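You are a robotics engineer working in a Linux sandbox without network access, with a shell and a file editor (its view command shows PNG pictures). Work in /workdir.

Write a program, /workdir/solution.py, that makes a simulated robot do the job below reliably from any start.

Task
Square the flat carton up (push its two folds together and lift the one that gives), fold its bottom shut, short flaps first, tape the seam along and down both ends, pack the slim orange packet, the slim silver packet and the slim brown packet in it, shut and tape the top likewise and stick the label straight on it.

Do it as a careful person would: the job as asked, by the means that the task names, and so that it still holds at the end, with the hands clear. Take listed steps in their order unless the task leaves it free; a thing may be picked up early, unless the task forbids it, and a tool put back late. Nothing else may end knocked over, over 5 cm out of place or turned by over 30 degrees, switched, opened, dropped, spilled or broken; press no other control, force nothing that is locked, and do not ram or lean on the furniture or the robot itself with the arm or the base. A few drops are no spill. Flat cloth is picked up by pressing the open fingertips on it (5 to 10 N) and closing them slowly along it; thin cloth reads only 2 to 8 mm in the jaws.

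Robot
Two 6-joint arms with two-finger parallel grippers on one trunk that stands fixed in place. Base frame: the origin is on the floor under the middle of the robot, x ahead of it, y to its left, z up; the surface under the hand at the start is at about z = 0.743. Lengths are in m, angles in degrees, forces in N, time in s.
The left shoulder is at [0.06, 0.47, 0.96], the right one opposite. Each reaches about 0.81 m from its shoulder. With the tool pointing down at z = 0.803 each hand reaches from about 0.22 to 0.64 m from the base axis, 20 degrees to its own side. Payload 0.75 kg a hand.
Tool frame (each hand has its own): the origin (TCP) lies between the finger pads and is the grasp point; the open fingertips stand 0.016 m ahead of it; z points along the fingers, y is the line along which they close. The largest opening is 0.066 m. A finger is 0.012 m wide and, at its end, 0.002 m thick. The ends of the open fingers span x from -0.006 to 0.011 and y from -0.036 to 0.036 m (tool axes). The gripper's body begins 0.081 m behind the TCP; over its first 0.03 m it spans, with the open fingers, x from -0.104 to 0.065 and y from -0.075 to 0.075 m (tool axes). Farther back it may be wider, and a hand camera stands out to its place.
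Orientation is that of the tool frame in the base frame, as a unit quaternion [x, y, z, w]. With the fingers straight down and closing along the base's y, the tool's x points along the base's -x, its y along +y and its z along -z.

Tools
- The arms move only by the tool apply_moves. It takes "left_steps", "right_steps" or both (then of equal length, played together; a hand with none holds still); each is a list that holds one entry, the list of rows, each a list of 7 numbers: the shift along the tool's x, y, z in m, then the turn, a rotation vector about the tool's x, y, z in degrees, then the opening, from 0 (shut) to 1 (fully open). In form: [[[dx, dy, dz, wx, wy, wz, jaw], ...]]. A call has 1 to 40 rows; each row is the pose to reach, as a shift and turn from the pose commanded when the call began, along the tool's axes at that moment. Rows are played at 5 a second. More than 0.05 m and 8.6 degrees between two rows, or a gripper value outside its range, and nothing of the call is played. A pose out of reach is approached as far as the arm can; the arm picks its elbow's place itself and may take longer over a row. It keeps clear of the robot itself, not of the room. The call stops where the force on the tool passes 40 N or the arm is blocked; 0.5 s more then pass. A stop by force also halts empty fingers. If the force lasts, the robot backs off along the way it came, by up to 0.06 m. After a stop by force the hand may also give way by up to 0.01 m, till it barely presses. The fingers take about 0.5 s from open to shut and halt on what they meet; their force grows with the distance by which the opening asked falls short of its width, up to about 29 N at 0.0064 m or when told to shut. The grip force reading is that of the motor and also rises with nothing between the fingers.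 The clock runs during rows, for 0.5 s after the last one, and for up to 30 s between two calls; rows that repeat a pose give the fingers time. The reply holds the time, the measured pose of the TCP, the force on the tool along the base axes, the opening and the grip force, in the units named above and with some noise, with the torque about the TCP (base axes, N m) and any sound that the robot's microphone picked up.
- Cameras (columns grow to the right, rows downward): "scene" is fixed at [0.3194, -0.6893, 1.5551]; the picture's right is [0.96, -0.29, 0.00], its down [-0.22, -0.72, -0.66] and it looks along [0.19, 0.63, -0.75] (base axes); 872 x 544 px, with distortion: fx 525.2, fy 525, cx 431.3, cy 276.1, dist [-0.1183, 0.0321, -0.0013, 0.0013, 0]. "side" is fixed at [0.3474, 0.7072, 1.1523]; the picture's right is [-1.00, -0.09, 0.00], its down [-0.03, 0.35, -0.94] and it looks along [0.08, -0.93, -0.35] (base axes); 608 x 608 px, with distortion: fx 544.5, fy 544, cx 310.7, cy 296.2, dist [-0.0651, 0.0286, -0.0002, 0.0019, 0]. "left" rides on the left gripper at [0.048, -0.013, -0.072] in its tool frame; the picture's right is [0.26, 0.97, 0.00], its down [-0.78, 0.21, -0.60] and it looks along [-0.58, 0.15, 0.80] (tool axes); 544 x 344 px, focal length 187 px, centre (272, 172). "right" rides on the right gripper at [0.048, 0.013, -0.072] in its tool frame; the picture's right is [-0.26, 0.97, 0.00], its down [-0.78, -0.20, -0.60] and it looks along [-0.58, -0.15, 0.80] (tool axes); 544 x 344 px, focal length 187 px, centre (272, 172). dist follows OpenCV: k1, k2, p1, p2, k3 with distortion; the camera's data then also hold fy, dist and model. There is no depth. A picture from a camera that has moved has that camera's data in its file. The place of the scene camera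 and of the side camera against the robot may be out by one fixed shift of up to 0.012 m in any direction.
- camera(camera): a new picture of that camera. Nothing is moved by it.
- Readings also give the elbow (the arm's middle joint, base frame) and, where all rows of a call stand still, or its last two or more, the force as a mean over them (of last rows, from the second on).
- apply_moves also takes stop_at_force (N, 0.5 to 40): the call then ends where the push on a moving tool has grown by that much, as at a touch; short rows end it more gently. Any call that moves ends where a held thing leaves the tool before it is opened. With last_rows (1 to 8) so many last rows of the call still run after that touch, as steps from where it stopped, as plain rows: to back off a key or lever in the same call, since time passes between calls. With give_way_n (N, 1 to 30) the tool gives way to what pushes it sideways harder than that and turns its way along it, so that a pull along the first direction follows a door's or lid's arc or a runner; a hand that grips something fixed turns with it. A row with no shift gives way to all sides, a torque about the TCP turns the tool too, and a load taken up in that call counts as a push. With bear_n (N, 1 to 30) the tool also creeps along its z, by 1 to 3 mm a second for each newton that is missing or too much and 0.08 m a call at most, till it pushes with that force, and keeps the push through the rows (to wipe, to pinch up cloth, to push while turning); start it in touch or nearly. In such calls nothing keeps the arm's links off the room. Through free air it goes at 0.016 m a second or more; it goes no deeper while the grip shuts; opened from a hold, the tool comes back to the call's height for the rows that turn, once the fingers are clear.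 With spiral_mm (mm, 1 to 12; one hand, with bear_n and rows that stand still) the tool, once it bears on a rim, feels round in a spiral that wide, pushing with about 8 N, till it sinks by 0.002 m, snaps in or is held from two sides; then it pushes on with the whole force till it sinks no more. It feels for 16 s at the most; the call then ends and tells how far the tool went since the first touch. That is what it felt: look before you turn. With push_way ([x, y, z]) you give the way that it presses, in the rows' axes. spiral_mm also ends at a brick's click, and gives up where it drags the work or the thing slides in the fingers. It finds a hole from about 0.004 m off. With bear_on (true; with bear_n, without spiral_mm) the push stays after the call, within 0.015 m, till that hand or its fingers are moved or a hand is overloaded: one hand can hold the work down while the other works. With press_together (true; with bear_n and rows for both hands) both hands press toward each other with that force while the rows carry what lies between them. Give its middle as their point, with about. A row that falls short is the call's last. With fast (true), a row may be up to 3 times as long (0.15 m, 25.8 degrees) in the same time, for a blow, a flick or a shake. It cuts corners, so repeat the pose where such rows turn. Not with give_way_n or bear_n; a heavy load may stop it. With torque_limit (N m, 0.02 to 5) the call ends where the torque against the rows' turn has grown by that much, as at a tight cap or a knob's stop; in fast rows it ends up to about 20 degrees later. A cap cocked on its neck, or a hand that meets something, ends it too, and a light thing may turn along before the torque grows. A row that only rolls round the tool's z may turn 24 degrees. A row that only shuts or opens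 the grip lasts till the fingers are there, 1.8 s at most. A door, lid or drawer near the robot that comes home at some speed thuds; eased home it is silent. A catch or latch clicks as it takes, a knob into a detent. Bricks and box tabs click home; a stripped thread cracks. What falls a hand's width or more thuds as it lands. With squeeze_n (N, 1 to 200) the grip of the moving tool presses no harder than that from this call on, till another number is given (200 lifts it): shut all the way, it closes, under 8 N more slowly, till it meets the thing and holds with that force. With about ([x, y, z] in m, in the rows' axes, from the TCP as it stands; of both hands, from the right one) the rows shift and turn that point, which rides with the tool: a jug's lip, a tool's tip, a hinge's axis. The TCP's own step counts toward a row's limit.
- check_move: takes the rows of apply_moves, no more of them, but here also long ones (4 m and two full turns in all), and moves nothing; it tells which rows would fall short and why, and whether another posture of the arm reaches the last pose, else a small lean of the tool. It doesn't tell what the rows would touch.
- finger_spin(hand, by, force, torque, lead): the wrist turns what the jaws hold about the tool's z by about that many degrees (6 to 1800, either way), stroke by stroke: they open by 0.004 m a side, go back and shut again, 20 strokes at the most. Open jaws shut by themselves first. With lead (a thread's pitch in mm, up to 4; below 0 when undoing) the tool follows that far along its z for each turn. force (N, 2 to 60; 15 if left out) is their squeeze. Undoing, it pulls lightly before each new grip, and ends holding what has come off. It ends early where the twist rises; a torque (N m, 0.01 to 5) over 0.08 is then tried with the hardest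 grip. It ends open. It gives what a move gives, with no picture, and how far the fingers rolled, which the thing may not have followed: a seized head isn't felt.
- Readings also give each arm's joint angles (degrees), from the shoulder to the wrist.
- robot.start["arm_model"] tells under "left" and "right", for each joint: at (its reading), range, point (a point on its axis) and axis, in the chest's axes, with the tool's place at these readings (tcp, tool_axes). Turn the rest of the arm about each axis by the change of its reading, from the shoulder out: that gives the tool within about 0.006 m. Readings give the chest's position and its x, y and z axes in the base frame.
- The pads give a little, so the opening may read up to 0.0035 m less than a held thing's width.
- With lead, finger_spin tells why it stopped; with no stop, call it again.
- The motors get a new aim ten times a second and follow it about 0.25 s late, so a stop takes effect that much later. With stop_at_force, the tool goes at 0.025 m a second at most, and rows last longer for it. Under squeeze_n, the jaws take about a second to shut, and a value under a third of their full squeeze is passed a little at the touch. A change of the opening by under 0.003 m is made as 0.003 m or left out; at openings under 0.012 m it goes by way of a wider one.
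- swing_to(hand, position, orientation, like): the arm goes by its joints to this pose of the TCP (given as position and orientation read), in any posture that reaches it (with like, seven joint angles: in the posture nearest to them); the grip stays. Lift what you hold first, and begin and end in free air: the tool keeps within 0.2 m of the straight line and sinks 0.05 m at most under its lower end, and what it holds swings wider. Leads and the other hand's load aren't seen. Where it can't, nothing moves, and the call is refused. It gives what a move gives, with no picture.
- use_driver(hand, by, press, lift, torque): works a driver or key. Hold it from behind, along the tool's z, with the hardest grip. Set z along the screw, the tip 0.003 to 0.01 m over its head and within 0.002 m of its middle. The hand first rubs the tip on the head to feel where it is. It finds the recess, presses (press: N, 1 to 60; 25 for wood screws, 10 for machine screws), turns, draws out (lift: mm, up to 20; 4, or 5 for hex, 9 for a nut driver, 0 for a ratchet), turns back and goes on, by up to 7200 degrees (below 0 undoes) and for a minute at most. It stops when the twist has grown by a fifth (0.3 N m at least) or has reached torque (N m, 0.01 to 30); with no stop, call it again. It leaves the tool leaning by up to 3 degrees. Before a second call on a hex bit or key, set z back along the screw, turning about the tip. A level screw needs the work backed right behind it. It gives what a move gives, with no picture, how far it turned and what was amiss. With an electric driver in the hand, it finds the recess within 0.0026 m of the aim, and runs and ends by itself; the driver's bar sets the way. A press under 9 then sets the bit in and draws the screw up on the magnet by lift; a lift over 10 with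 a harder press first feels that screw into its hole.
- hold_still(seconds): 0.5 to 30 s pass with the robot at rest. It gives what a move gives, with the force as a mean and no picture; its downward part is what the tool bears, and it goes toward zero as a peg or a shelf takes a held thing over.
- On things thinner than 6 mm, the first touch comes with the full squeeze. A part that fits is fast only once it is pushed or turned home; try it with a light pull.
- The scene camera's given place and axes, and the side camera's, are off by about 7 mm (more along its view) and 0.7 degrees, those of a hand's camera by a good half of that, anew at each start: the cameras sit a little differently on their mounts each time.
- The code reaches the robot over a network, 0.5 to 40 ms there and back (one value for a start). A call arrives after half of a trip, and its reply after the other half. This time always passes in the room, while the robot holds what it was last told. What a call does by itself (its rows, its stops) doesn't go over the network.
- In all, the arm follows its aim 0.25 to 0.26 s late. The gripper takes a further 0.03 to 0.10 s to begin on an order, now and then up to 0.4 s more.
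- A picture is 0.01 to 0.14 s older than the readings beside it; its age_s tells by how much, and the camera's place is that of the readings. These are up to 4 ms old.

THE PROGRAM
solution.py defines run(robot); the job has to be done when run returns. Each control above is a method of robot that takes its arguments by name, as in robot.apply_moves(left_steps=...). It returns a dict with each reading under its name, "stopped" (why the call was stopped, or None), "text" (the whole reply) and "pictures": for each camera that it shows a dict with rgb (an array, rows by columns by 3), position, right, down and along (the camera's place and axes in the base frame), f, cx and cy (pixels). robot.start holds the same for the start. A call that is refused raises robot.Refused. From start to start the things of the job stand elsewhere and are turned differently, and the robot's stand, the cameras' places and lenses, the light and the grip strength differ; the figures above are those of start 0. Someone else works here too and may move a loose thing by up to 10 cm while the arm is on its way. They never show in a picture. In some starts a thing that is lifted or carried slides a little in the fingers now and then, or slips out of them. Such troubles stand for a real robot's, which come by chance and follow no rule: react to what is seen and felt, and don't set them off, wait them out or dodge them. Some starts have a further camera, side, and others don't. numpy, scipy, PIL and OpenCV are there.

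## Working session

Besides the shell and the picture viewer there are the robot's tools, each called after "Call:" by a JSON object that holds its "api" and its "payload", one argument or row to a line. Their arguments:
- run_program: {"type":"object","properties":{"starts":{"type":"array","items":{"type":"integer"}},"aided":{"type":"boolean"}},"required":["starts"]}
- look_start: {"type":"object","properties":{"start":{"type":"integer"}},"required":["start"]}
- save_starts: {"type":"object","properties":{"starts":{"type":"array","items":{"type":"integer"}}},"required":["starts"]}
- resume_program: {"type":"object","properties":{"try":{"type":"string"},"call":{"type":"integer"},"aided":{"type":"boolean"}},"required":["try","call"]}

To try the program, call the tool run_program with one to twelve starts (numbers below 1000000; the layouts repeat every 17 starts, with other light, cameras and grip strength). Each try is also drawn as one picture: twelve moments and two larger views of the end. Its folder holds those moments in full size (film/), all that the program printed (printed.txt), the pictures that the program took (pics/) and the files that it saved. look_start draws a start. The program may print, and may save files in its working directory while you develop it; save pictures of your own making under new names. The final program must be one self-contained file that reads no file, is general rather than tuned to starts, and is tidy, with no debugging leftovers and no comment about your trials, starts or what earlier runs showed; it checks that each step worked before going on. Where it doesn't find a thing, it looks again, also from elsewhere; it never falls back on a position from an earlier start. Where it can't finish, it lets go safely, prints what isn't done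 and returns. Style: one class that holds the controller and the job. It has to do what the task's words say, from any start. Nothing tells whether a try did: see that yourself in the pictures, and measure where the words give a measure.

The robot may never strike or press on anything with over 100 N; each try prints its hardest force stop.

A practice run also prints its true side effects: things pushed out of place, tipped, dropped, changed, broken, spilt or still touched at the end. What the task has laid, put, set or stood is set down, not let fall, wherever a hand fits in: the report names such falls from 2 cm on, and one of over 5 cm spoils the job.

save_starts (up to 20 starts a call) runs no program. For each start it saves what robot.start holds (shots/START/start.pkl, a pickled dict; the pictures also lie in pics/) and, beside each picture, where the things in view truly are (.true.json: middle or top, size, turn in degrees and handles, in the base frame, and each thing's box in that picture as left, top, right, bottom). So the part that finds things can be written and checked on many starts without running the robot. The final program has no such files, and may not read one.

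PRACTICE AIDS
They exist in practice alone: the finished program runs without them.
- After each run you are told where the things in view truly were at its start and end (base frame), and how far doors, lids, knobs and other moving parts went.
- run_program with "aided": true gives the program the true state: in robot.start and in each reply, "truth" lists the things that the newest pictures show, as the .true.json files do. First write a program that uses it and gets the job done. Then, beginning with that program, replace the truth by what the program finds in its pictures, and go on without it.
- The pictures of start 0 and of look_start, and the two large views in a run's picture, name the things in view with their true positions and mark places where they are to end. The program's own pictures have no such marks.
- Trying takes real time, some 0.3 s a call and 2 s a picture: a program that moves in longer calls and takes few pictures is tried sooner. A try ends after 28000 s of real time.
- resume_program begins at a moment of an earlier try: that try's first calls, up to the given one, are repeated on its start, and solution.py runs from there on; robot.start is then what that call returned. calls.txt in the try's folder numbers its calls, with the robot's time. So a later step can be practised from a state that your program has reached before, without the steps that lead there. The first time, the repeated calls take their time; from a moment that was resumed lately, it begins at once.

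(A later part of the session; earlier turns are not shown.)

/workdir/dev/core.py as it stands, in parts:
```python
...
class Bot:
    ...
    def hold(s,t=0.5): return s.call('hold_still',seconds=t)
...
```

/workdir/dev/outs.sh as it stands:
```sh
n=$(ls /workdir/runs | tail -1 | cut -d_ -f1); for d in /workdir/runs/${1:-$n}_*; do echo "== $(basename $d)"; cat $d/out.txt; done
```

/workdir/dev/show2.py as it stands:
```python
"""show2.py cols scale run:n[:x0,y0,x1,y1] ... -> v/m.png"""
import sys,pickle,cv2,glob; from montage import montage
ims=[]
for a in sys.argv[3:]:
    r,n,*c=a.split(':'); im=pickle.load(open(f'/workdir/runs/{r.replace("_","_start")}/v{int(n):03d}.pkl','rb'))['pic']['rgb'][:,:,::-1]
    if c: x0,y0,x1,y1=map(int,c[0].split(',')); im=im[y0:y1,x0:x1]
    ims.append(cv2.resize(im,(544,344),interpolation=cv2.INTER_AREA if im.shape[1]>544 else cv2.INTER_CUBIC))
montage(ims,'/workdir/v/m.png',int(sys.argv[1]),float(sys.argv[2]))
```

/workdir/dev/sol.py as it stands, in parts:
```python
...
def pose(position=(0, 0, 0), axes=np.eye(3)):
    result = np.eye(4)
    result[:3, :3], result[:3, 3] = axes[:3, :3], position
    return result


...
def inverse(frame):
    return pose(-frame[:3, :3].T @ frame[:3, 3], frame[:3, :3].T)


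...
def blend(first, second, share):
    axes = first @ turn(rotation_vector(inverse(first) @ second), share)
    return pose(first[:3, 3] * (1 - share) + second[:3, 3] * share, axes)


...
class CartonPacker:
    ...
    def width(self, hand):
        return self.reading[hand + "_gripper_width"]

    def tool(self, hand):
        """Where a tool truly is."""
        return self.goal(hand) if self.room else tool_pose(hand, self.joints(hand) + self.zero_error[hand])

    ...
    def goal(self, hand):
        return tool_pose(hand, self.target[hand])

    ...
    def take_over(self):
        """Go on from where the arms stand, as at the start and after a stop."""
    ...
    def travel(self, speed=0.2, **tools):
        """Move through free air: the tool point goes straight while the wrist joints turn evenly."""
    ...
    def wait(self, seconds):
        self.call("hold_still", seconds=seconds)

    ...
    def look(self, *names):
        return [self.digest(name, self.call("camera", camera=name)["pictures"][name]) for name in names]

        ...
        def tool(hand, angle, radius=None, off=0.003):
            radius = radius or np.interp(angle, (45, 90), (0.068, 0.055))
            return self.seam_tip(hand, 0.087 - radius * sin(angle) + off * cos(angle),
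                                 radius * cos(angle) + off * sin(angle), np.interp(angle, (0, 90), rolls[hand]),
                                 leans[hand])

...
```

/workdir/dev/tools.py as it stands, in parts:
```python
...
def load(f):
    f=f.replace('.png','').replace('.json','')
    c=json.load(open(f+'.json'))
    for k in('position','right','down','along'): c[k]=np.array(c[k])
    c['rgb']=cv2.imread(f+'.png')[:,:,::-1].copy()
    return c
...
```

Call:
{"api": "run_program", "payload": {
  "starts": [1,2,4,6,13,16],
  "aided": true
}}

```text
start 1: the program ran to its end; ended at 1017 s after 666 calls; force stops 0; side effects: none; picture: runs/054_start1/film.png
truly, at the start (base frame, m): flat carton middle [0.483, -0.062, 0.735], turned -71.0 degrees; slim orange packet middle [0.343, 0.146, 0.744], turned -77.0 degrees; flat carton inside top [0.441, -0.076, 0.821], turned -71.0 degrees; slim silver packet middle [0.423, 0.22, 0.744], turned -80.0 degrees; slim brown packet middle [0.505, 0.226, 0.744], turned -79.0 degrees; label middle [0.613, 0.261, 0.808], turned -101.0 degrees; flat carton left bottom flap middle [0.386, -0.058, 0.741], turned to 0.0 degrees (shut 90.0, open 0.0); flat carton front bottom flap middle [0.394, -0.092, 0.735], turned to 0.0 degrees (shut 90.0, open 0.0); flat carton left wall middle [0.471, -0.028, 0.741], turned to 2.0 degrees (shut 90.0, open 0.0); flat carton left top flap middle [0.557, 0.001, 0.741], turned to 0.0 degrees (shut 90.0, open 0.0); flat carton back bottom flap middle [0.449, -0.253, 0.744], turned to 0.0 degrees (shut 90.0, open 0.0); label feeder middle [0.639, 0.257, 0.77], turned -101.0 degrees; flat carton front top flap middle [0.572, -0.031, 0.735], turned to 0.0 degrees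 (shut 90.0, open 0.0); flat carton back wall middle [0.538, -0.222, 0.744], turned to 178.0 degrees (shut 90.0, open 0.0); flat carton right bottom flap middle [0.464, -0.285, 0.738], turned to -0.0 degrees (shut 90.0, open 0.0); flat carton right wall middle [0.549, -0.256, 0.738], turned to 2.0 degrees (shut 90.0, open 0.0)
truly, at the end (base frame, m): flat carton middle [0.462, -0.002, 0.869], turned 157.0 degrees; slim orange packet middle [0.343, 0.146, 0.744], turned -77.0 degrees; flat carton inside top [0.428, -0.082, 0.914], turned 157.0 degrees; slim silver packet middle [0.423, 0.22, 0.744], turned -80.0 degrees; slim brown packet middle [0.505, 0.226, 0.744], turned -79.0 degrees; label middle [0.613, 0.261, 0.808], turned -101.0 degrees; flat carton left bottom flap middle [0.498, -0.111, 0.912], turned to 95.7 degrees (shut 90.0, open 0.0); flat carton right bottom flap middle [0.352, -0.052, 0.915], turned to 90.9 degrees (shut 90.0, open 0.0); flat carton left wall middle [0.537, -0.129, 0.869], turned to 88.1 degrees (shut 90.0, open 0.0); flat carton right wall middle [0.313, -0.034, 0.869], turned to 88.1 degrees (shut 90.0, open 0.0); flat carton back bottom flap middle [0.406, -0.12, 0.92], turned to 90.2 degrees (shut 90.0, open 0.0); flat carton front bottom flap middle [0.445, -0.042, 0.92], turned to 90.4 degrees (shut 90.0, open 0.0); flat carton back wall middle [0.389, -0.16, 0.869], turned to 91.9 degrees (shut 90.0, open 0.0); flat carton left top flap middle [0.537, -0.129, 0.779], turned to 0.0 degrees (shut 90.0, open 0.0); flat carton right top flap middle [0.313, -0.034, 0.779], turned to -0.0 degrees (shut 90.0, open 0.0); flat carton back top flap middle [0.389, -0.159, 0.775], turned to 1.3 degrees (shut 90.0, open 0.0)
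truly, parts that move: flat carton left bottom flap turns from 90 (shut) to 0 (open) degrees: 0 at the start, 0 to 157.7 on the way, 95.7 at the end; flat carton front bottom flap turns from 90 (shut) to 0 (open) degrees: 0 at the start, 0 to 90.4 on the way, 90.4 at the end; flat carton left wall turns from 90 (shut) to 0 (open) degrees: 2 at the start, 2 to 135 on the way, 88.1 at the end; flat carton left top flap turns from 90 (shut) to 0 (open) degrees: 0 at the start, 0 to 0 on the way, 0 at the end; flat carton back bottom flap turns from 90 (shut) to 0 (open) degrees: 0 at the start, -1.7 to 90.3 on the way, 90.2 at the end; flat carton front top flap turns from 90 (shut) to 0 (open) degrees: 0 at the start, -1.7 to 6.3 on the way, -0.5 at the end; flat carton back wall turns from 90 (shut) to 0 (open) degrees: 178 at the start, 45 to 178 on the way, 91.9 at the end; flat carton right bottom flap turns from 90 (shut) to 0 (open) degrees: -0 at the start, -0 to 145.8 on the way, 90.9 at the end

start 2: the program ran to its end; ended at 920 s after 571 calls; force stops 0; side effects: none; picture: runs/054_start2/film.png
truly, at the start (base frame, m): flat carton middle [0.384, -0.075, 0.736], turned -68.0 degrees; slim orange packet middle [0.34, 0.137, 0.746], turned -22.0 degrees; flat carton inside top [0.343, -0.092, 0.823], turned -68.0 degrees; slim silver packet middle [0.35, 0.3, 0.746], turned 84.0 degrees; slim brown packet middle [0.492, 0.184, 0.746], turned 74.0 degrees; label middle [0.63, 0.228, 0.809], turned -118.0 degrees; flat carton left bottom flap middle [0.288, -0.077, 0.743], turned to 0.0 degrees (shut 90.0, open 0.0); flat carton left wall middle [0.371, -0.043, 0.743], turned to 2.0 degrees (shut 90.0, open 0.0); flat carton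 front bottom flap middle [0.298, -0.111, 0.736], turned to 0.0 degrees (shut 90.0, open 0.0); flat carton left top flap middle [0.454, -0.009, 0.743], turned to 0.0 degrees (shut 90.0, open 0.0); flat carton front top flap middle [0.471, -0.04, 0.736], turned to 0.0 degrees (shut 90.0, open 0.0); flat carton back bottom flap middle [0.362, -0.268, 0.746], turned to 0.0 degrees (shut 90.0, open 0.0); flat carton back wall middle [0.449, -0.233, 0.746], turned to 178.0 degrees (shut 90.0, open 0.0); flat carton right bottom flap middle [0.379, -0.299, 0.739], turned to -0.0 degrees (shut 90.0, open 0.0); flat carton right wall middle [0.462, -0.265, 0.739], turned to 2.0 degrees (shut 90.0, open 0.0); flat carton back top flap middle [0.536, -0.197, 0.746], turned to 0.0 degrees (shut 90.0, open 0.0)
truly, at the end (base frame, m): flat carton middle [0.451, -0.01, 0.787], turned -26.0 degrees; slim orange packet middle [0.446, -0.039, 0.753], turned -26.0 degrees; flat carton inside top [0.413, -0.088, 0.742], turned -26.0 degrees; slim silver packet middle [0.387, -0.14, 0.753], turned -26.0 degrees; slim brown packet middle [0.414, -0.088, 0.753], turned -25.0 degrees; label middle [0.394, -0.126, 0.839], turned -116.0 degrees; flat carton back top flap middle [0.396, -0.129, 0.837], turned to 90.2 degrees (shut 90.0, open 0.0); flat carton back wall middle [0.377, -0.167, 0.787], turned to 90.9 degrees (shut 90.0, open 0.0); flat carton left top flap middle [0.343, -0.054, 0.833], turned to 90.0 degrees (shut 90.0, open 0.0); flat carton front top flap middle [0.432, -0.049, 0.837], turned to 90.2 degrees (shut 90.0, open 0.0); flat carton left wall middle [0.304, -0.035, 0.787], turned to 89.1 degrees (shut 90.0, open 0.0); flat carton right top flap middle [0.484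, -0.124, 0.833], turned to 90.0 degrees (shut 90.0, open 0.0); red tape gun middle [0.522, -0.481, 0.763], turned 25.0 degrees; flat carton right wall middle [0.523, -0.143, 0.787], turned to 89.1 degrees (shut 90.0, open 0.0); flat carton back bottom flap middle [0.396, -0.129, 0.736], turned to 90.0 degrees (shut 90.0, open 0.0); flat carton left bottom flap middle [0.343, -0.054, 0.74], turned to 89.7 degrees (shut 90.0, open 0.0)
truly, parts that move: flat carton left bottom flap turns from 90 (shut) to 0 (open) degrees: 0 at the start, 0 to 151.7 on the way, 89.7 at the end; flat carton left wall turns from 90 (shut) to 0 (open) degrees: 2 at the start, 2 to 135 on the way, 89.1 at the end; flat carton front bottom flap turns from 90 (shut) to 0 (open) degrees: 0 at the start, -0.4 to 90.4 on the way, 90 at the end; flat carton left top flap turns from 90 (shut) to 0 (open) degrees: 0 at the start, 0 to 148 on the way, 90 at the end; flat carton front top flap turns from 90 (shut) to 0 (open) degrees: 0 at the start, -0.2 to 90.3 on the way, 90.2 at the end; flat carton back bottom flap turns from 90 (shut) to 0 (open) degrees: 0 at the start, -1.1 to 90.4 on the way, 90 at the end; flat carton back wall turns from 90 (shut) to 0 (open) degrees: 178 at the start, 45 to 178 on the way, 90.9 at the end; flat carton right bottom flap turns from 90 (shut) to 0 (open) degrees: -0 at the start, -0 to 147.7 on the way, 89.9 at the end

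start 4: the program ran to its end; ended at 529 s after 349 calls; force stops 0; side effects: none; picture: runs/054_start4/film.png
truly, at the start (base frame, m): flat carton middle [0.454, -0.016, 0.747], turned -66.0 degrees; slim orange packet middle [0.348, 0.196, 0.757], turned -87.0 degrees; flat carton inside top [0.413, -0.035, 0.834], turned -66.0 degrees; slim silver packet middle [0.43, 0.217, 0.757], turned -98.0 degrees; slim brown packet middle [0.553, 0.296, 0.757], turned 82.0 degrees; label middle [0.658, 0.256, 0.82], turned -78.0 degrees; flat carton left bottom flap middle [0.357, -0.021, 0.754], turned to 0.0 degrees (shut 90.0, open 0.0); flat carton front bottom flap middle [0.368, -0.055, 0.747], turned to 0.0 degrees (shut 90.0, open 0.0); flat carton left wall middle [0.439, 0.016, 0.754], turned to 2.0 degrees (shut 90.0, open 0.0); flat carton left top flap middle [0.521, 0.052, 0.754], turned to 0.0 degrees (shut 90.0, open 0.0); flat carton front top flap middle [0.539, 0.022, 0.747], turned to 0.0 degrees (shut 90.0, open 0.0); flat carton back bottom flap middle [0.438, -0.21, 0.757], turned to 0.0 degrees (shut 90.0, open 0.0); flat carton back wall middle [0.523, -0.171, 0.757], turned to 178.0 degrees (shut 90.0, open 0.0); flat carton right bottom flap middle [0.456, -0.24, 0.75], turned to -0.0 degrees (shut 90.0, open 0.0); flat carton right wall middle [0.538, -0.204, 0.75], turned to 2.0 degrees (shut 90.0, open 0.0); flat carton back top flap middle [0.609, -0.133, 0.757], turned to 0.0 degrees (shut 90.0, open 0.0)
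truly, at the end (base frame, m): flat carton middle [0.529, -0.031, 0.882], turned 156.0 degrees; slim orange packet middle [0.348, 0.196, 0.757], turned -87.0 degrees; flat carton inside top [0.495, -0.111, 0.926], turned 156.0 degrees; slim silver packet middle [0.43, 0.217, 0.757], turned -98.0 degrees; slim brown packet middle [0.553, 0.296, 0.757], turned 82.0 degrees; label middle [0.658, 0.256, 0.82], turned -78.0 degrees; flat carton right bottom flap middle [0.382, -0.061, 0.972], turned to 3.7 degrees (shut 90.0, open 0.0); flat carton front bottom flap middle [0.53, -0.031, 0.976], turned to -0.4 degrees (shut 90.0, open 0.0); flat carton back bottom flap middle [0.452, -0.188, 0.976], turned to -1.0 degrees (shut 90.0, open 0.0); flat carton left bottom flap middle [0.582, -0.148, 0.965], turned to 32.0 degrees (shut 90.0, open 0.0); flat carton right wall middle [0.379, -0.06, 0.882], turned to 87.1 degrees (shut 90.0, open 0.0); flat carton back wall middle [0.452, -0.187, 0.882], turned to 92.9 degrees (shut 90.0, open 0.0); flat carton left wall middle [0.602, -0.158, 0.882], turned to 87.1 degrees (shut 90.0, open 0.0); flat carton right top flap middle [0.379, -0.06, 0.792], turned to -0.0 degrees (shut 90.0, open 0.0); flat carton front top flap middle [0.529, -0.032, 0.788], turned to 0.6 degrees (shut 90.0, open 0.0); flat carton back top flap middle [0.452, -0.187, 0.788], turned to 0.4 degrees (shut 90.0, open 0.0)
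truly, parts that move: flat carton left bottom flap turns from 90 (shut) to 0 (open) degrees: 0 at the start, 0 to 50.6 on the way, 32 at the end; flat carton front bottom flap turns from 90 (shut) to 0 (open) degrees: 0 at the start, -0.5 to 2.3 on the way, -0.4 at the end; flat carton left wall turns from 90 (shut) to 0 (open) degrees: 2 at the start, 2 to 135 on the way, 87.1 at the end; flat carton left top flap turns from 90 (shut) to 0 (open) degrees: 0 at the start, 0 to 0 on the way, 0 at the end; flat carton front top flap turns from 90 (shut) to 0 (open) degrees: 0 at the start, -1 to 2.8 on the way, 0.6 at the end; flat carton back bottom flap turns from 90 (shut) to 0 (open) degrees: 0 at the start, -1.5 to 2.4 on the way, -1 at the end; flat carton back wall turns from 90 (shut) to 0 (open) degrees: 178 at the start, 45 to 178 on the way, 92.9 at the end; flat carton right bottom flap turns from 90 (shut) to 0 (open) degrees: -0 at the start, -0 to 15.4 on the way, 3.7 at the end

start 6: the program ran to its end; ended at 795 s after 492 calls; force stops 0; side effects: none; picture: runs/054_start6/film.png
truly, at the start (base frame, m): flat carton middle [0.418, -0.152, 0.735], turned -90.0 degrees; slim orange packet middle [0.304, 0.125, 0.744], turned -91.0 degrees; flat carton inside top [0.373, -0.152, 0.821], turned -90.0 degrees; slim silver packet middle [0.389, 0.121, 0.744], turned -93.0 degrees; slim brown packet middle [0.474, 0.117, 0.744], turned -95.0 degrees; label middle [0.565, 0.128, 0.808], turned -93.0 degrees; flat carton left bottom flap middle [0.328, -0.117, 0.742], turned to 0.0 degrees (shut 90.0, open 0.0); flat carton front bottom flap middle [0.324, -0.152, 0.735], turned to 0.0 degrees (shut 90.0, open 0.0); flat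 carton left wall middle [0.418, -0.117, 0.742], turned to 2.0 degrees (shut 90.0, open 0.0); flat carton left top flap middle [0.508, -0.117, 0.742], turned to 0.0 degrees (shut 90.0, open 0.0); flat carton back bottom flap middle [0.323, -0.322, 0.744], turned to 0.0 degrees (shut 90.0, open 0.0); flat carton front top flap middle [0.511, -0.153, 0.735], turned to 0.0 degrees (shut 90.0, open 0.0); flat carton back wall middle [0.417, -0.322, 0.744], turned to 178.0 degrees (shut 90.0, open 0.0); flat carton right bottom flap middle [0.327, -0.357, 0.738], turned to -0.0 degrees (shut 90.0, open 0.0); label feeder middle [0.591, 0.127, 0.77], turned -93.0 degrees; flat carton right wall middle [0.417, -0.357, 0.738], turned to 2.0 degrees (shut 90.0, open 0.0)
truly, at the end (base frame, m): flat carton middle [0.459, -0.017, 0.785], turned -25.0 degrees; slim orange packet middle [0.447, -0.043, 0.752], turned 155.0 degrees; flat carton inside top [0.422, -0.095, 0.741], turned -25.0 degrees; slim silver packet middle [0.393, 0.123, 0.744], turned -93.0 degrees; slim brown packet middle [0.507, 0.176, 0.744], turned -95.0 degrees; label middle [0.565, 0.128, 0.808], turned -93.0 degrees; flat carton front top flap middle [0.458, -0.018, 0.879], turned to 1.3 degrees (shut 90.0, open 0.0); flat carton back top flap middle [0.385, -0.174, 0.879], turned to 1.0 degrees (shut 90.0, open 0.0); flat carton left top flap middle [0.312, -0.043, 0.875], turned to 0.0 degrees (shut 90.0, open 0.0); flat carton left wall middle [0.312, -0.043, 0.785], turned to 89.6 degrees (shut 90.0, open 0.0); flat carton back wall middle [0.385, -0.174, 0.785], turned to 90.4 degrees (shut 90.0, open 0.0); flat carton right top flap middle [0.531, -0.148, 0.875], turned to 1.0 degrees (shut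 90.0, open 0.0); label feeder middle [0.591, 0.127, 0.77], turned -93.0 degrees; flat carton front bottom flap middle [0.44, -0.056, 0.735], turned to 90.2 degrees (shut 90.0, open 0.0); flat carton left bottom flap middle [0.351, -0.062, 0.738], turned to 89.9 degrees (shut 90.0, open 0.0); flat carton right wall middle [0.532, -0.148, 0.785], turned to 89.6 degrees (shut 90.0, open 0.0)
truly, parts that move: flat carton left bottom flap turns from 90 (shut) to 0 (open) degrees: 0 at the start, 0 to 160 on the way, 89.9 at the end; flat carton front bottom flap turns from 90 (shut) to 0 (open) degrees: 0 at the start, 0 to 90.5 on the way, 90.2 at the end; flat carton left wall turns from 90 (shut) to 0 (open) degrees: 2 at the start, 2 to 135 on the way, 89.6 at the end; flat carton left top flap turns from 90 (shut) to 0 (open) degrees: 0 at the start, 0 to 0 on the way, 0 at the end; flat carton back bottom flap turns from 90 (shut) to 0 (open) degrees: 0 at the start, -0.1 to 90.5 on the way, 90.2 at the end; flat carton front top flap turns from 90 (shut) to 0 (open) degrees: 0 at the start, -0.5 to 7.6 on the way, 1.3 at the end; flat carton back wall turns from 90 (shut) to 0 (open) degrees: 178 at the start, 45 to 178 on the way, 90.4 at the end; flat carton right bottom flap turns from 90 (shut) to 0 (open) degrees: -0 at the start, -0 to 145.3 on the way, 89.9 at the end

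start 13: the program ran to its end; ended at 508 s after 327 calls; force stops 0; side effects: parcel gun on the floor; picture: runs/054_start13/film.png
truly, at the start (base frame, m): flat carton middle [0.467, -0.079, 0.739], turned -74.0 degrees; slim orange packet middle [0.31, 0.198, 0.749], turned -93.0 degrees; flat carton inside top [0.424, -0.091, 0.826], turned -74.0 degrees; slim silver packet middle [0.403, 0.145, 0.749], turned -92.0 degrees; slim brown packet middle [0.494, 0.213, 0.749], turned -88.0 degrees; label middle [0.63, 0.18, 0.812], turned -56.0 degrees; flat carton left bottom flap middle [0.371, -0.069, 0.746], turned to 0.0 degrees (shut 90.0, open 0.0); flat carton front bottom flap middle [0.377, -0.104, 0.739], turned to 0.0 degrees (shut 90.0, open 0.0); label feeder middle [0.651, 0.194, 0.775], turned -56.0 degrees; flat carton left wall middle [0.458, -0.045, 0.746], turned to 2.0 degrees (shut 90.0, open 0.0); flat carton back bottom flap middle [0.422, -0.268, 0.749], turned to 0.0 degrees (shut 90.0, open 0.0); flat carton right bottom flap middle [0.435, -0.301, 0.742], turned to -0.0 degrees (shut 90.0, open 0.0); flat carton back wall middle [0.512, -0.243, 0.749], turned to 178.0 degrees (shut 90.0, open 0.0); flat carton left top flap middle [0.544, -0.021, 0.746], turned to 0.0 degrees (shut 90.0, open 0.0); flat carton front top flap middle [0.557, -0.054, 0.739], turned to 0.0 degrees (shut 90.0, open 0.0); flat carton right wall middle [0.522, -0.277, 0.742], turned to 2.0 degrees (shut 90.0, open 0.0)
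truly, at the end (base frame, m): flat carton middle [0.468, 0.007, 0.874], turned 154.0 degrees; slim orange packet middle [0.31, 0.198, 0.749], turned -93.0 degrees; flat carton inside top [0.429, -0.071, 0.918], turned 154.0 degrees; slim silver packet middle [0.403, 0.145, 0.749], turned -92.0 degrees; slim brown packet middle [0.494, 0.213, 0.749], turned -88.0 degrees; label middle [0.63, 0.18, 0.812], turned -56.0 degrees; flat carton back bottom flap middle [0.401, -0.115, 0.95], turned to 53.4 degrees (shut 90.0, open 0.0); flat carton right bottom flap middle [0.355, -0.036, 0.921], turned to 88.9 degrees (shut 90.0, open 0.0); flat carton front bottom flap middle [0.452, -0.024, 0.95], turned to 53.5 degrees (shut 90.0, open 0.0); flat carton left bottom flap middle [0.498, -0.103, 0.917], turned to 94.9 degrees (shut 90.0, open 0.0); flat carton back wall middle [0.385, -0.146, 0.874], turned to 92.3 degrees (shut 90.0, open 0.0); flat carton left wall middle [0.536, -0.123, 0.874], turned to 87.7 degrees (shut 90.0, open 0.0); flat carton right top flap middle [0.317, -0.016, 0.784], turned to 0.0 degrees (shut 90.0, open 0.0); flat carton back top flap middle [0.386, -0.145, 0.78], turned to 2.1 degrees (shut 90.0, open 0.0); flat carton front top flap middle [0.467, 0.006, 0.78], turned to 2.0 degrees (shut 90.0, open 0.0); flat carton left top flap middle [0.536, -0.123, 0.784], turned to -0.0 degrees (shut 90.0, open 0.0)
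truly, parts that move: flat carton left bottom flap turns from 90 (shut) to 0 (open) degrees: 0 at the start, 0 to 156.4 on the way, 94.9 at the end; flat carton front bottom flap turns from 90 (shut) to 0 (open) degrees: 0 at the start, -1.5 to 90.4 on the way, 53.5 at the end; flat carton left wall turns from 90 (shut) to 0 (open) degrees: 2 at the start, 2 to 135 on the way, 87.7 at the end; flat carton back bottom flap turns from 90 (shut) to 0 (open) degrees: 0 at the start, -1.9 to 90.4 on the way, 53.4 at the end; flat carton right bottom flap turns from 90 (shut) to 0 (open) degrees: -0 at the start, -0.1 to 145.1 on the way, 88.9 at the end; flat carton back wall turns from 90 (shut) to 0 (open) degrees: 178 at the start, 45 to 178 on the way, 92.3 at the end; flat carton left top flap turns from 90 (shut) to 0 (open) degrees: 0 at the start, 0 to 0 on the way, -0 at the end; flat carton front top flap turns from 90 (shut) to 0 (open) degrees: 0 at the start, -0.1 to 7.8 on the way, 2 at the end

start 16: the program ran to its end; ended at 630 s after 391 calls; force stops 0; side effects: none; picture: runs/054_start16/film.png
truly, at the start (base frame, m): flat carton middle [0.492, -0.123, 0.736], turned -95.0 degrees; slim orange packet middle [0.395, 0.132, 0.746], turned -93.0 degrees; flat carton inside top [0.448, -0.119, 0.823], turned -95.0 degrees; slim silver packet middle [0.48, 0.124, 0.746], turned -95.0 degrees; slim brown packet middle [0.563, 0.218, 0.746], turned 84.0 degrees; label middle [0.655, 0.123, 0.81], turned -95.0 degrees; flat carton front bottom flap middle [0.399, -0.115, 0.736], turned to 0.0 degrees (shut 90.0, open 0.0); flat carton left bottom flap middle [0.406, -0.08, 0.743], turned to 0.0 degrees (shut 90.0, open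 0.0); flat carton left wall middle [0.496, -0.088, 0.743], turned to 2.0 degrees (shut 90.0, open 0.0); flat carton back bottom flap middle [0.384, -0.284, 0.746], turned to 0.0 degrees (shut 90.0, open 0.0); flat carton back wall middle [0.477, -0.292, 0.746], turned to 178.0 degrees (shut 90.0, open 0.0); flat carton right bottom flap middle [0.385, -0.319, 0.739], turned to -0.0 degrees (shut 90.0, open 0.0); flat carton right wall middle [0.474, -0.327, 0.739], turned to 2.0 degrees (shut 90.0, open 0.0); flat carton left top flap middle [0.585, -0.096, 0.743], turned to 0.0 degrees (shut 90.0, open 0.0); flat carton front top flap middle [0.586, -0.131, 0.736], turned to 0.0 degrees (shut 90.0, open 0.0); flat carton back top flap middle [0.571, -0.301, 0.746], turned to 0.0 degrees (shut 90.0, open 0.0)
truly, at the end (base frame, m): flat carton middle [0.457, -0.014, 0.787], turned -21.0 degrees; slim orange packet middle [0.427, -0.089, 0.753], turned 158.0 degrees; flat carton inside top [0.425, -0.095, 0.742], turned -21.0 degrees; slim silver packet middle [0.48, 0.124, 0.746], turned -95.0 degrees; slim brown packet middle [0.563, 0.218, 0.746], turned 84.0 degrees; label middle [0.655, 0.123, 0.81], turned -95.0 degrees; flat carton back top flap middle [0.395, -0.176, 0.881], turned to 0.7 degrees (shut 90.0, open 0.0); flat carton back wall middle [0.394, -0.176, 0.787], turned to 90.4 degrees (shut 90.0, open 0.0); flat carton right top flap middle [0.539, -0.14, 0.877], turned to 0.1 degrees (shut 90.0, open 0.0); flat carton left top flap middle [0.312, -0.051, 0.877], turned to -0.1 degrees (shut 90.0, open 0.0); red tape gun middle [0.475, -0.558, 0.764], turned -2.0 degrees; flat carton back bottom flap middle [0.41, -0.136, 0.736], turned to 90.2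 degrees (shut 90.0, open 0.0); flat carton right wall middle [0.539, -0.14, 0.787], turned to 89.6 degrees (shut 90.0, open 0.0); flat carton front top flap middle [0.457, -0.014, 0.881], turned to -0.6 degrees (shut 90.0, open 0.0); flat carton right bottom flap middle [0.499, -0.124, 0.74], turned to 90.0 degrees (shut 90.0, open 0.0); flat carton left wall middle [0.312, -0.051, 0.787], turned to 89.6 degrees (shut 90.0, open 0.0)
truly, parts that move: flat carton front bottom flap turns from 90 (shut) to 0 (open) degrees: 0 at the start, -0.4 to 90.4 on the way, 90.2 at the end; flat carton left bottom flap turns from 90 (shut) to 0 (open) degrees: 0 at the start, 0 to 156.6 on the way, 90 at the end; flat carton left wall turns from 90 (shut) to 0 (open) degrees: 2 at the start, 2 to 135 on the way, 89.6 at the end; flat carton back bottom flap turns from 90 (shut) to 0 (open) degrees: 0 at the start, -1 to 90.4 on the way, 90.2 at the end; flat carton back wall turns from 90 (shut) to 0 (open) degrees: 178 at the start, 45 to 178 on the way, 90.4 at the end; flat carton right bottom flap turns from 90 (shut) to 0 (open) degrees: -0 at the start, -0 to 145.4 on the way, 90 at the end; flat carton right wall turns from 90 (shut) to 0 (open) degrees: 2 at the start, 2 to 135 on the way, 89.6 at the end; flat carton left top flap turns from 90 (shut) to 0 (open) degrees: 0 at the start, -0.1 to 0 on the way, -0.1 at the end
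```

```bash
cd /workdir/dev; cat > brief.sh <<'E'
sh /workdir/dev/outs.sh $1 | grep -E "^==|^!!|^Couldn|GAVE|EXC|>>|tape [0-9]|room (-|0\.[0-2])|room \S+ (-|0\.[0-2])|^CK [0-9]+ 13" | grep -v -E "roll:[0-9]+ move heard: snap$" | cut -c1-190 | awk '/^== /{n=0} {n++; if(n<'${2:-16}') print}'
E
sh brief.sh
```

```text
== 054_start1
  tape 246 ############################################.....
!! 246 ['seal:1252', 'check_tape:1081'] c 0.462,-0.004,0.869 y155 t90 w88 b96,91,90,90 t0,-0,2,1
Couldn't shut and tape the bottom: the tape has a gap
  tape 351 #############################################....
!! 351 ['seal:1252', 'check_tape:1081'] c 0.462,-0.001,0.869 y155 t90 w88 b96,91,90,90 t0,-0,1,1
Couldn't shut and tape the bottom: the tape has a gap
  tape 456 ############################################.....
!! 456 ['seal:1252', 'check_tape:1081'] c 0.463,-0.002,0.869 y156 t90 w88 b96,92,90,90 t0,-0,1,1
Couldn't shut and tape the bottom: the tape has a gap
  tape 557 #############################################....
!! 557 ['seal:1252', 'check_tape:1081'] c 0.463,-0.002,0.869 y156 t90 w88 b96,91,90,90 t0,-0,0,1
Couldn't shut and tape the bottom: the tape has a gap
  tape 662 #############################################....
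!! 662 ['seal:1252', 'check_tape:1081'] c 0.462,-0.002,0.869 y157 t90 w88 b96,91,90,90 t0,-0,-0,1
== 054_start13
   >> 187 take_gun:1024 travel heard: thud
   >> 187 take_gun:1024 travel stopped in row 17 (right hand): the held thing left the tool; the commanded pose is now the measured one
!! 187 ['seal:1247', 'take_gun:1024', 'travel:487'] c 0.461,-0.009,0.874 y154 t90 w89 b95,90,86,88 t-0,0,0,2
Couldn't shut and tape the bottom: stopped in row 17 (right hand): the held thing left the tool; the commanded pose is now the measured one
!! 221 ['seal:1246', 'find_gun:992'] c 0.463,-0.008,0.874 y154 t90 w89 b95,92,90,90 t-0,0,2,8
Couldn't shut and tape the bottom: the tape gun isn't in sight
!! 255 ['seal:1246', 'find_gun:992'] c 0.465,-0.007,0.874 y154 t90 w88 b95,91,90,90 t-0,0,-0,7
Couldn't shut and tape the bottom: the tape gun isn't in sight
!! 289 ['seal:1246', 'find_gun:992'] c 0.467,-0.002,0.874 y154 t90 w88 b95,90,90,90 t-0,0,2,2
Couldn't shut and tape the bottom: the tape gun isn't in sight
!! 323 ['seal:1246', 'find_gun:992'] c 0.467,0.002,0.874 y154 t90 w88 b95,91,90,90 t-0,0,4,8
Couldn't shut and tape the bottom: the tape gun isn't in sight
GAVE UP 5
== 054_start16
  tape 249 #################################################
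   >> 298 pack:1117 move the left wrist leant on something, up to 26 N
   >> 299 pack:1118 settle the left wrist leant on something, up to 29 N
   >> 300 pack:1118 settle the left wrist leant on something, up to 34 N
   >> 300 pack:1118 settle hardest press of base, trunk or arm so far: 34 N
   >> 301 pack:1118 settle the left wrist leant on something, up to 36 N
   >> 301 pack:1118 settle hardest press of base, trunk or arm so far: 36 N
   >> 302 pack:1119 move the left wrist leant on something, up to 47 N
   >> 302 pack:1119 move hardest press of base, trunk or arm so far: 47 N
   >> 302 pack:1119 move stopped in row 3 (left hand): the arm was blocked (hand on something outside); the commanded pose is now the measured one
!! 302 ['pack_packet:1266', 'pack:1119', 'move:469'] c 0.467,-0.004,0.787 y-25 t90 w90 b91,90,90,90 t-0,0,5,1
Couldn't pack the orange packet: stopped in row 3 (left hand): the arm was blocked (hand on something outside); the commanded pose is now the measured one
   >> 303 recover:549 grip the left wrist leant on something, up to 6 N
   >> 303 recover:549 grip hardest press of base, trunk or arm so far: 47 N
== 054_start2
  tape 245 #################################################
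   >> 488 roll:1035 move heard: snap, rip
  tape 513 #################################################
CK 571 13:label_box t 920.1 c 0.451,-0.010,0.787 y-26 t90 w89 b90,90,90,90 t90,90,90,90
== 054_start4
   >> 141 bend:935 move right hand out of reach, approached as far as the arm can: row 3 (row 3: the arm would meet the other arm; short by 0.016 m and 1.0 degrees)
!! 141 ['seal:1241', 'fold_short_flaps:944', 'bend:935', 'move:469'] c 0.527,-0.023,0.882 y155 t90 w92 b31,3,1,-1 t0,-0,0,1
Couldn't shut and tape the bottom: a pose was out of reach
!! 144 ['recover:551', 'anchor:380', 'call:342'] c 0.527,-0.023,0.882 y155 t90 w92 b31,3,1,-1 t0,-0,0,1
Couldn't draw back: it found no way there; nothing moved
!! 147 ['recover:551', 'anchor:380', 'call:342'] c 0.527,-0.023,0.882 y155 t90 w92 b31,3,1,-1 t0,-0,0,1
Couldn't draw back: it found no way there; nothing moved
!! 150 ['recover:551', 'anchor:380', 'call:342'] c 0.527,-0.023,0.882 y155 t90 w92 b31,3,1,-1 t0,-0,0,1
Couldn't draw back: it found no way there; nothing moved
!! 209 ['seal:1243', 'fold_long_flaps:973'] c 0.511,-0.006,0.882 y149 t90 w89 b29,4,2,2 t0,-0,2,-0
Couldn't shut and tape the bottom: the long flaps catch on the short ones
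!! 272 ['seal:1243', 'fold_long_flaps:973'] c 0.512,-0.006,0.882 y151 t90 w89 b29,4,2,2 t0,-0,2,-1
Couldn't shut and tape the bottom: the long flaps catch on the short ones
   >> 273 recover:549 grip stopped in row 1 (left hand): the arm was blocked (hand on something outside); the commanded pose is now the measured one
== 054_start6
!! 95 ['open_carton:1224'] c 0.408,-0.174,0.735 y-85 t0 w2 b0,-0,0,0 t0,-0,-0,0
Couldn't open the carton: the carton stays flat
  tape 273 #################################################
   >> 365 pack:1117 move the left wrist leant on something, up to 25 N
   >> 366 pack:1118 settle the left wrist leant on something, up to 33 N
   >> 366 pack:1118 settle hardest press of base, trunk or arm so far: 33 N
   >> 367 pack:1118 settle the left wrist leant on something, up to 33 N
   >> 367 pack:1118 settle hardest press of base, trunk or arm so far: 33 N
   >> 368 pack:1118 settle the left wrist leant on something, up to 36 N
   >> 368 pack:1118 settle hardest press of base, trunk or arm so far: 36 N
   >> 369 pack:1119 move the left wrist leant on something, up to 46 N
   >> 369 pack:1119 move hardest press of base, trunk or arm so far: 46 N
   >> 369 pack:1119 move stopped in row 3 (left hand): the arm was blocked (hand on something outside); the commanded pose is now the measured one
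!! 369 ['pack_packet:1266', 'pack:1119', 'move:469'] c 0.461,-0.015,0.785 y-26 t90 w90 b90,90,90,90 t0,1,6,1
```

```bash
cd /workdir/dev; L(){ awk -v a=$2 -v b=$3 '$1>=a && $1<=b' ../runs/$1/log.txt | grep -v -E " (left|right|scene)$" | cut -c1-${4:-210}; }; cat > L <<'E'
#!/bin/sh
awk -v a=$2 -v b=$3 '$1+0>0{n=$1} n>=a && n<=b' /workdir/runs/$(echo $1 | sed s/_/_start/)/log.txt | grep -v -E " (left|right|scene)$" | cut -c1-${4:-210}
E
chmod +x L; grep -E "gun|CK 1[0-9][0-9]" ../runs/054_start13/out.txt | head -6; ./L 054_13 180 187; echo; grep -E "> pack" ../runs/054_start{16,6,2}/out.txt | cut -c13- | uniq | head; echo; sed -n '/CK 1[23][0-9] 4/,/!!/p' ../runs/054_start4/out.txt | head -5;  ./L 054_4 136 146 260; grep -E "look_from|check_tape" ../runs/054_start1/log.txt | grep -E " (left|right|scene)$" | sed -n 4,10p | tr '\n' ' '; python show2.py 3 0.8 054_1:245 054_1:350 054_13:180
```

```text
CK 118 3:square_carton t 214.9 c 0.478,-0.124,0.739 y-72 t0 w87 b0,-0,1,0 t-0,0,0,0
CK 128 4:stand_carton t 240.2 c 0.466,-0.008,0.874 y155 t90 w86 b0,-0,1,-0 t-0,0,1,0
  gun 177 moved 66 err 1,1 -0.3 score 0.49 138
  > take_gun [-4, 12] room 1.0 1.0
  gun 181 moved 0 err 2,1 -0.4 score 0.28 89
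   >> 187 take_gun:1024 travel heard: thud
182 take_gun:1016 move | r e -2,1,1 F 0,-1,1 w53 | c 0.461,-0.009,0.874 y154 t90 w89 b95,91,90,90 t-0,0,0,2
183 take_gun:1017 settle | r e 2,-0,1 F -3,1,1 w53 | c 0.461,-0.009,0.874 y154 t90 w89 b95,91,90,90 t-0,0,0,2
184 take_gun:1017 settle | r e -3,-1,-2 F 0,0,0 w53 | c 0.461,-0.009,0.874 y154 t90 w89 b95,91,90,90 t-0,0,0,2
185 take_gun:1017 settle | r e 1,-0,-1 F -2,0,1 w53 | c 0.461,-0.009,0.874 y154 t90 w89 b95,91,90,90 t-0,0,0,2
186 take_gun:1018 grip | r e 3,-1,-0 F -1,-1,-1 w23 | c 0.461,-0.009,0.874 y154 t90 w89 b95,91,90,90 t-0,0,0,2
187 take_gun:1024 travel | r e -1,-1,5 F 0,-0,-0 w0 | c 0.461,-0.009,0.874 y154 t90 w89 b95,90,86,88 t-0,0,0,2 heard: thud stopped in row 17 (right hand): the held thing left the tool; the commanded pose is now

start16/out.txt:  > pack orange 1 [(0, 28), (0, 20)] room 1.0 1.0
start16/out.txt:  > pack orange 1 [(0, 20), (0, 20)] l@1112 far room -99.0 1.0
start6/out.txt:  > pack orange 1 [(0, 24), (0, 20)] room 1.0 1.0
start6/out.txt:  > pack silver -1 [(0, 28), (0, 20)] room 1.0 1.0
start6/out.txt:  > pack silver -1 [(0, 28), (0, 20)] room 0.7 1.0
start6/out.txt:  > pack silver -1 [(0, 28), (0, 20)] l@1128 q2 room 0.3 1.0
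start6/out.txt:  > pack silver -1 [(0, 28), (0, 20)] room 1.0 1.0
start2/out.txt:  > pack orange 1 [(0, 28), (0, 20)] room 1.0 1.0
start2/out.txt:  > pack silver -1 [(0, 28), (0, 20)] room 1.0 1.0
start2/out.txt:  > pack brown 0 [(0, 28), (0, 20)] room 1.0 1.0

CK 128 4:stand_carton t 241.5 c 0.485,-0.006,0.882 y156 t90 w86 b0,-0,1,-0 t0,-0,1,0
  box 133 moved 13 err -9,3 -0.4 score 0.72 at 0.438,-0.084 -24
  > fold_short_flaps [0, 10] room 1.0 1.0
  box 137 moved 2 err -8,2 -1.0 score 0.63 at 0.439,-0.086 -25
   >> 141 bend:935 move right hand out of reach, approached as far as the arm can: row 3 (row 3: the arm would meet the other arm; short by 0.016 m and 1.0 degrees)
138 fold_short_flaps:941 move | l e 1,-0,-2 F 1,0,2 w0 | r e 3,-1,4 F 6,5,3 w0 | c 0.485,-0.006,0.882 y156 t90 w86 b0,-0,1,-0 t0,-0,1,0
139 bend:935 move | l e -6,-1,-2 F -7,6,2 w0 | r e 2,-3,-4 F 7,3,1 w0 | c 0.481,-0.009,0.882 y157 t90 w93 b44,15,1,-0 t0,-0,0,0
140 bend:935 move | l e 3,4,-8 F -2,4,0 w0 | r e -6,5,-4 F 3,3,0 w0 | c 0.524,-0.023,0.882 y155 t90 w93 b31,3,1,-1 t0,-0,0,1
141 bend:935 move | l e -1,2,4 F -3,5,0 w0 | r e -4,4,18 F 3,4,1 w0 | c 0.527,-0.023,0.882 y155 t90 w92 b31,3,1,-1 t0,-0,0,1 right hand out of reach, approached as far as the arm can: row 3 (row 3: the arm would meet the other arm; short by 0.016 m and 1.0 deg
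142 recover:549 grip | r e 1,-1,3 F 0,-0,-2 w15 | c 0.527,-0.023,0.882 y155 t90 w92 b31,3,1,-1 t0,-0,0,1
143 rise:524 travel | l e 1,-3,13 F -4,5,-2 w0 | r e -0,-3,11 F -0,-1,-2 w15 | c 0.527,-0.023,0.882 y155 t90 w92 b31,3,1,-1 t0,-0,0,1
145 recover:549 grip | r e 0,-3,15 F 1,3,0 w15 | c 0.527,-0.023,0.882 y155 t90 w92 b31,3,1,-1 t0,-0,0,1
146 rise:524 travel | l e 0,-3,14 F -4,6,-2 w0 | r e 0,-3,15 F 2,2,0 w15 | c 0.527,-0.023,0.882 y155 t90 w92 b31,3,1,-1 t0,-0,0,1
237 check_tape:1077 look left 238 check_tape:1077 look right 239 check_tape:1077 look scene 242 look_from:571 look left 245 look_from:571 look right 246 check_tape:1080 look scene 278 look_from:571 look right 
```

View /workdir/v/m.png

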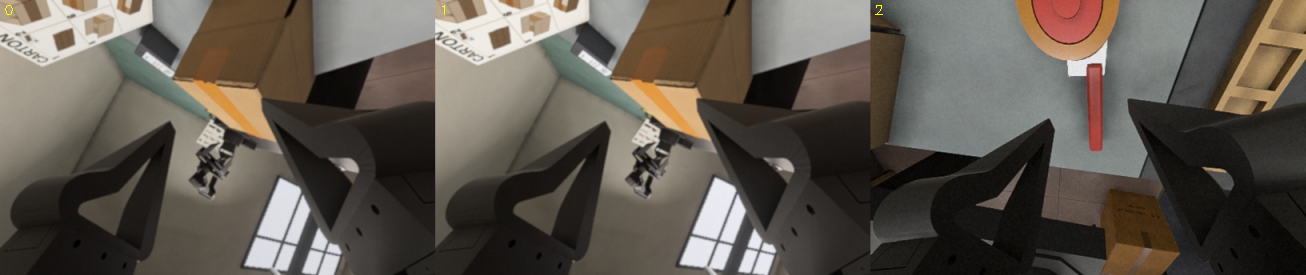

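```bash
cd /workdir/runs/054_start13; ls | grep -v -E "^v[0-9]|^state"; grep -E "^(186|187)\b" calls.txt | cut -c1-300; ls film; cd /workdir/dev; for r in 054_1 054_2 054_6 054_16 051_3 051_7; do grep -E "take_gun:[0-9]+ (grip|travel)" ../runs/${r/_/_start}/log.txt | grep -v w53 | cut -d'|' -f2 | tr '\n' ';' | cut -c1-400; grep "> take_gun" ../runs/${r/_/_start}/out.txt | cut -d, -f2 | cut -d] -f1 | tr '\n' ' '; echo; done
```

```text
calls.txt
exp_used.py
film
film.png
log.txt
out.txt
pics
printed.txt
sol_used.py
solution.py
186 330.7 s apply_moves
187 335.2 s apply_moves
00_0s.png
01_35s.png
02_87s.png
03_125s.png
04_177s.png
05_247s.png
06_325s.png
07_379s.png
08_416s.png
09_436s.png
10_477s.png
11_508s.png
 r e -0,-1,-1 F 1,-2,5 w22 ; r e -1,-1,-1 F 1,-0,-5 w22 ; r e -1,-0,0 F 4,-1,-0 w22 ; r e 1,-3,-0 F 1,-1,-6 w22 ; r e 3,-0,3 F 1,0,-1 w22 ; r e -1,-2,0 F 0,0,-6 w22 ; r e 1,-1,-1 F 0,1,3 w22 ; r e 1,-2,-0 F 1,-0,-5 w22 ; r e 0,0,1 F 0,-0,0 w22 ; r e -0,-2,-2 F -0,0,-6 w22 ;
 12  4  0  0  0 
 r e -1,-1,-1 F 1,-1,3 w24 ; r e -2,-1,-3 F 1,-0,-6 w22 ; r e -0,-0,1 F 3,-2,-0 w22 ; r e -1,-2,0 F -0,0,-4 w22 ;
 12  0 
 r e -0,-0,-1 F 1,1,4 w23 ; r e -13,-33,-64 F -2,-1,-4 w22 ; r e -1,-1,-2 F -4,-0,-6 w22 ;
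 -8 
 r e -1,1,-2 F -2,1,0 w23 ; r e -3,-34,-68 F -0,0,-5 w22 ; r e 0,-1,-3 F -3,1,-5 w22 ;
 -8 
 r e 1,2,0 F -3,0,2 w24 ; r e -2,0,-1 F 0,0,-6 w22 ; r e -1,-0,-0 F 0,1,2 w23 ; r e -0,1,-3 F -0,-0,-5 w22 ; r e 2,-0,0 F -1,-1,3 w23 ; r e -2,2,-3 F -0,-0,-6 w22 ; r e 1,-0,1 F 0,-0,-0 w23 ; r e -1,-1,-2 F -0,-0,-6 w22 ; r e -0,-1,-0 F 2,-0,0 w23 ; r e -2,-0,-3 F 0,0,-6 w22 ;
 -12  -4  -4  -4  -4 
 r e -1,-3,-1 F -1,0,-0 w22 ; r e -2,-1,-1 F -1,-1,-6 w22 ; r e -0,-0,-1 F -1,1,4 w22 ; r e -0,-2,-3 F -0,-0,-5 w22 ; r e -2,-1,-2 F 1,1,3 w22 ; r e -1,-1,-2 F 1,0,-5 w22 ;
 8  0  4 
```

```bash
cd /workdir/dev; cat > exp.py <<'E'
from devrun import *
def run(robot):
    d=Dev(robot,('054_start13',128)); d.take_over(); d.jaw={'left':1.,'right':0.}
    d.hold=aim((sin(10),0,-cos(10)),X); a=d.goal('right'); b=pose((0.42,-0.42,d.table+.33),aim(-Z,a[:3,0])); d.push['right']=3*Z
    from core2 import gun_truth
    for k in range(1,7):
        d.travel(speed=.1,right=blend(a,b,k/6)); d.look('right'); G=d.held_gun(); d.hold=inverse(G)@d.tool('right')
        print(k,d.reading['time_s'],f0(d.hold[:3,3]*1000),'sag %.0f'%np.degrees(np.arctan2(d.hold[0,2],-d.hold[2,2])),d.width('right'),d.reading['right_gripper_force'])
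    d.wait(5); print(d.width('right'))
E
```

```text
(no output)
```

Call:
{"api": "resume_program", "payload": {
  "try": "054_start13",
  "call": 186,
  "aided": true
}}

```text
start 13: the program ran to its end; ended at 338 s after 11 calls; force stops 0; side effects: parcel back bottom is still touched; parcel front bottom is still touched; picture: runs/055_start13/film.png
truly, at the start (base frame, m): flat carton middle [0.467, -0.079, 0.739], turned -74.0 degrees; slim orange packet middle [0.31, 0.198, 0.749], turned -93.0 degrees; flat carton inside top [0.424, -0.091, 0.826], turned -74.0 degrees; slim silver packet middle [0.403, 0.145, 0.749], turned -92.0 degrees; slim brown packet middle [0.494, 0.213, 0.749], turned -88.0 degrees; label middle [0.63, 0.18, 0.812], turned -56.0 degrees; flat carton left bottom flap middle [0.371, -0.069, 0.746], turned to 0.0 degrees (shut 90.0, open 0.0); flat carton front bottom flap middle [0.377, -0.104, 0.739], turned to 0.0 degrees (shut 90.0, open 0.0); label feeder middle [0.651, 0.194, 0.775], turned -56.0 degrees; flat carton left wall middle [0.458, -0.045, 0.746], turned to 2.0 degrees (shut 90.0, open 0.0); flat carton back bottom flap middle [0.422, -0.268, 0.749], turned to 0.0 degrees (shut 90.0, open 0.0); flat carton right bottom flap middle [0.435, -0.301, 0.742], turned to -0.0 degrees (shut 90.0, open 0.0); flat carton back wall middle [0.512, -0.243, 0.749], turned to 178.0 degrees (shut 90.0, open 0.0); flat carton left top flap middle [0.544, -0.021, 0.746], turned to 0.0 degrees (shut 90.0, open 0.0); flat carton front top flap middle [0.557, -0.054, 0.739], turned to 0.0 degrees (shut 90.0, open 0.0); flat carton right wall middle [0.522, -0.277, 0.742], turned to 2.0 degrees (shut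 90.0, open 0.0)
truly, at the end (base frame, m): flat carton middle [0.461, -0.009, 0.874], turned 154.0 degrees; slim orange packet middle [0.31, 0.198, 0.749], turned -93.0 degrees; flat carton inside top [0.423, -0.087, 0.918], turned 154.0 degrees; slim silver packet middle [0.403, 0.145, 0.749], turned -92.0 degrees; slim brown packet middle [0.494, 0.213, 0.749], turned -88.0 degrees; label middle [0.63, 0.18, 0.812], turned -56.0 degrees; flat carton right bottom flap middle [0.35, -0.053, 0.921], turned to 89.6 degrees (shut 90.0, open 0.0); flat carton front bottom flap middle [0.442, -0.048, 0.927], turned to 86.5 degrees (shut 90.0, open 0.0); flat carton back bottom flap middle [0.401, -0.125, 0.926], turned to 87.8 degrees (shut 90.0, open 0.0); flat carton back wall middle [0.382, -0.164, 0.874], turned to 91.1 degrees (shut 90.0, open 0.0); flat carton left bottom flap middle [0.493, -0.121, 0.917], turned to 95.1 degrees (shut 90.0, open 0.0); flat carton left wall middle [0.531, -0.14, 0.874], turned to 88.9 degrees (shut 90.0, open 0.0); flat carton front top flap middle [0.461, -0.01, 0.78], turned to 0.4 degrees (shut 90.0, open 0.0); flat carton back top flap middle [0.383, -0.163, 0.78], turned to 1.9 degrees (shut 90.0, open 0.0); flat carton left top flap middle [0.531, -0.14, 0.784], turned to -0.0 degrees (shut 90.0, open 0.0); red tape gun middle [0.423, -0.359, 0.764], turned -42.0 degrees
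truly, parts that move: flat carton left bottom flap turns from 90 (shut) to 0 (open) degrees: 0 at the start, 0 to 156.4 on the way, 95.1 at the end; flat carton front bottom flap turns from 90 (shut) to 0 (open) degrees: 0 at the start, -1.5 to 90.3 on the way, 86.5 at the end; flat carton left wall turns from 90 (shut) to 0 (open) degrees: 2 at the start, 2 to 135 on the way, 88.9 at the end; flat carton back bottom flap turns from 90 (shut) to 0 (open) degrees: 0 at the start, -1.9 to 90.4 on the way, 87.8 at the end; flat carton right bottom flap turns from 90 (shut) to 0 (open) degrees: -0 at the start, -0.1 to 145.1 on the way, 89.6 at the end; flat carton back wall turns from 90 (shut) to 0 (open) degrees: 178 at the start, 45 to 178 on the way, 91.1 at the end; flat carton left top flap turns from 90 (shut) to 0 (open) degrees: 0 at the start, 0 to 0 on the way, -0 at the end; flat carton front top flap turns from 90 (shut) to 0 (open) degrees: 0 at the start, 0 to 3.5 on the way, 0.4 at the end
hand): the held thing left the tool; the commanded pose is now the measured one
```

```bash
cd /workdir/dev; sh outs.sh; python - <<'E'
import pickle,glob
for r in ['054_start1','054_start2','054_start6','054_start16','051_start3','051_start7']:
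    for f in sorted(glob.glob(f'/workdir/runs/{r}/v*.pkl'))[55:75]:
        d=pickle.load(open(f,'rb'))['reading']
        if .02<d['right_gripper_width']<.025: print(r,d['right_gripper_force']); break
E
```

```text
== 055_start13
1 332.1 3,-0,-1 sag 26 0.0218 32.6
2 333.2 1,-1,-2 sag 41 0.0218 32.8
3 334.4 0,0,-3 sag 49 0.0216 32.6
4 335.5 0,-0,-3 sag 49 0.0216 33.7
5 336.6 0,-0,-3 sag 49 0.0216 32.6
   >> 139  travel stopped in row 3 (right hand): the held thing left the tool; the commanded pose is now the measured one
EXC ['travel:487', 'play:49', 'play:457'] RuntimeError: stopped in row 3 (right hand): the held thing left the tool; the commanded pose is now the measured one
054_start1 32.6
054_start2 29.7
054_start6 33.0
054_start16 33.1
051_start3 19.2
051_start7 32.9
```

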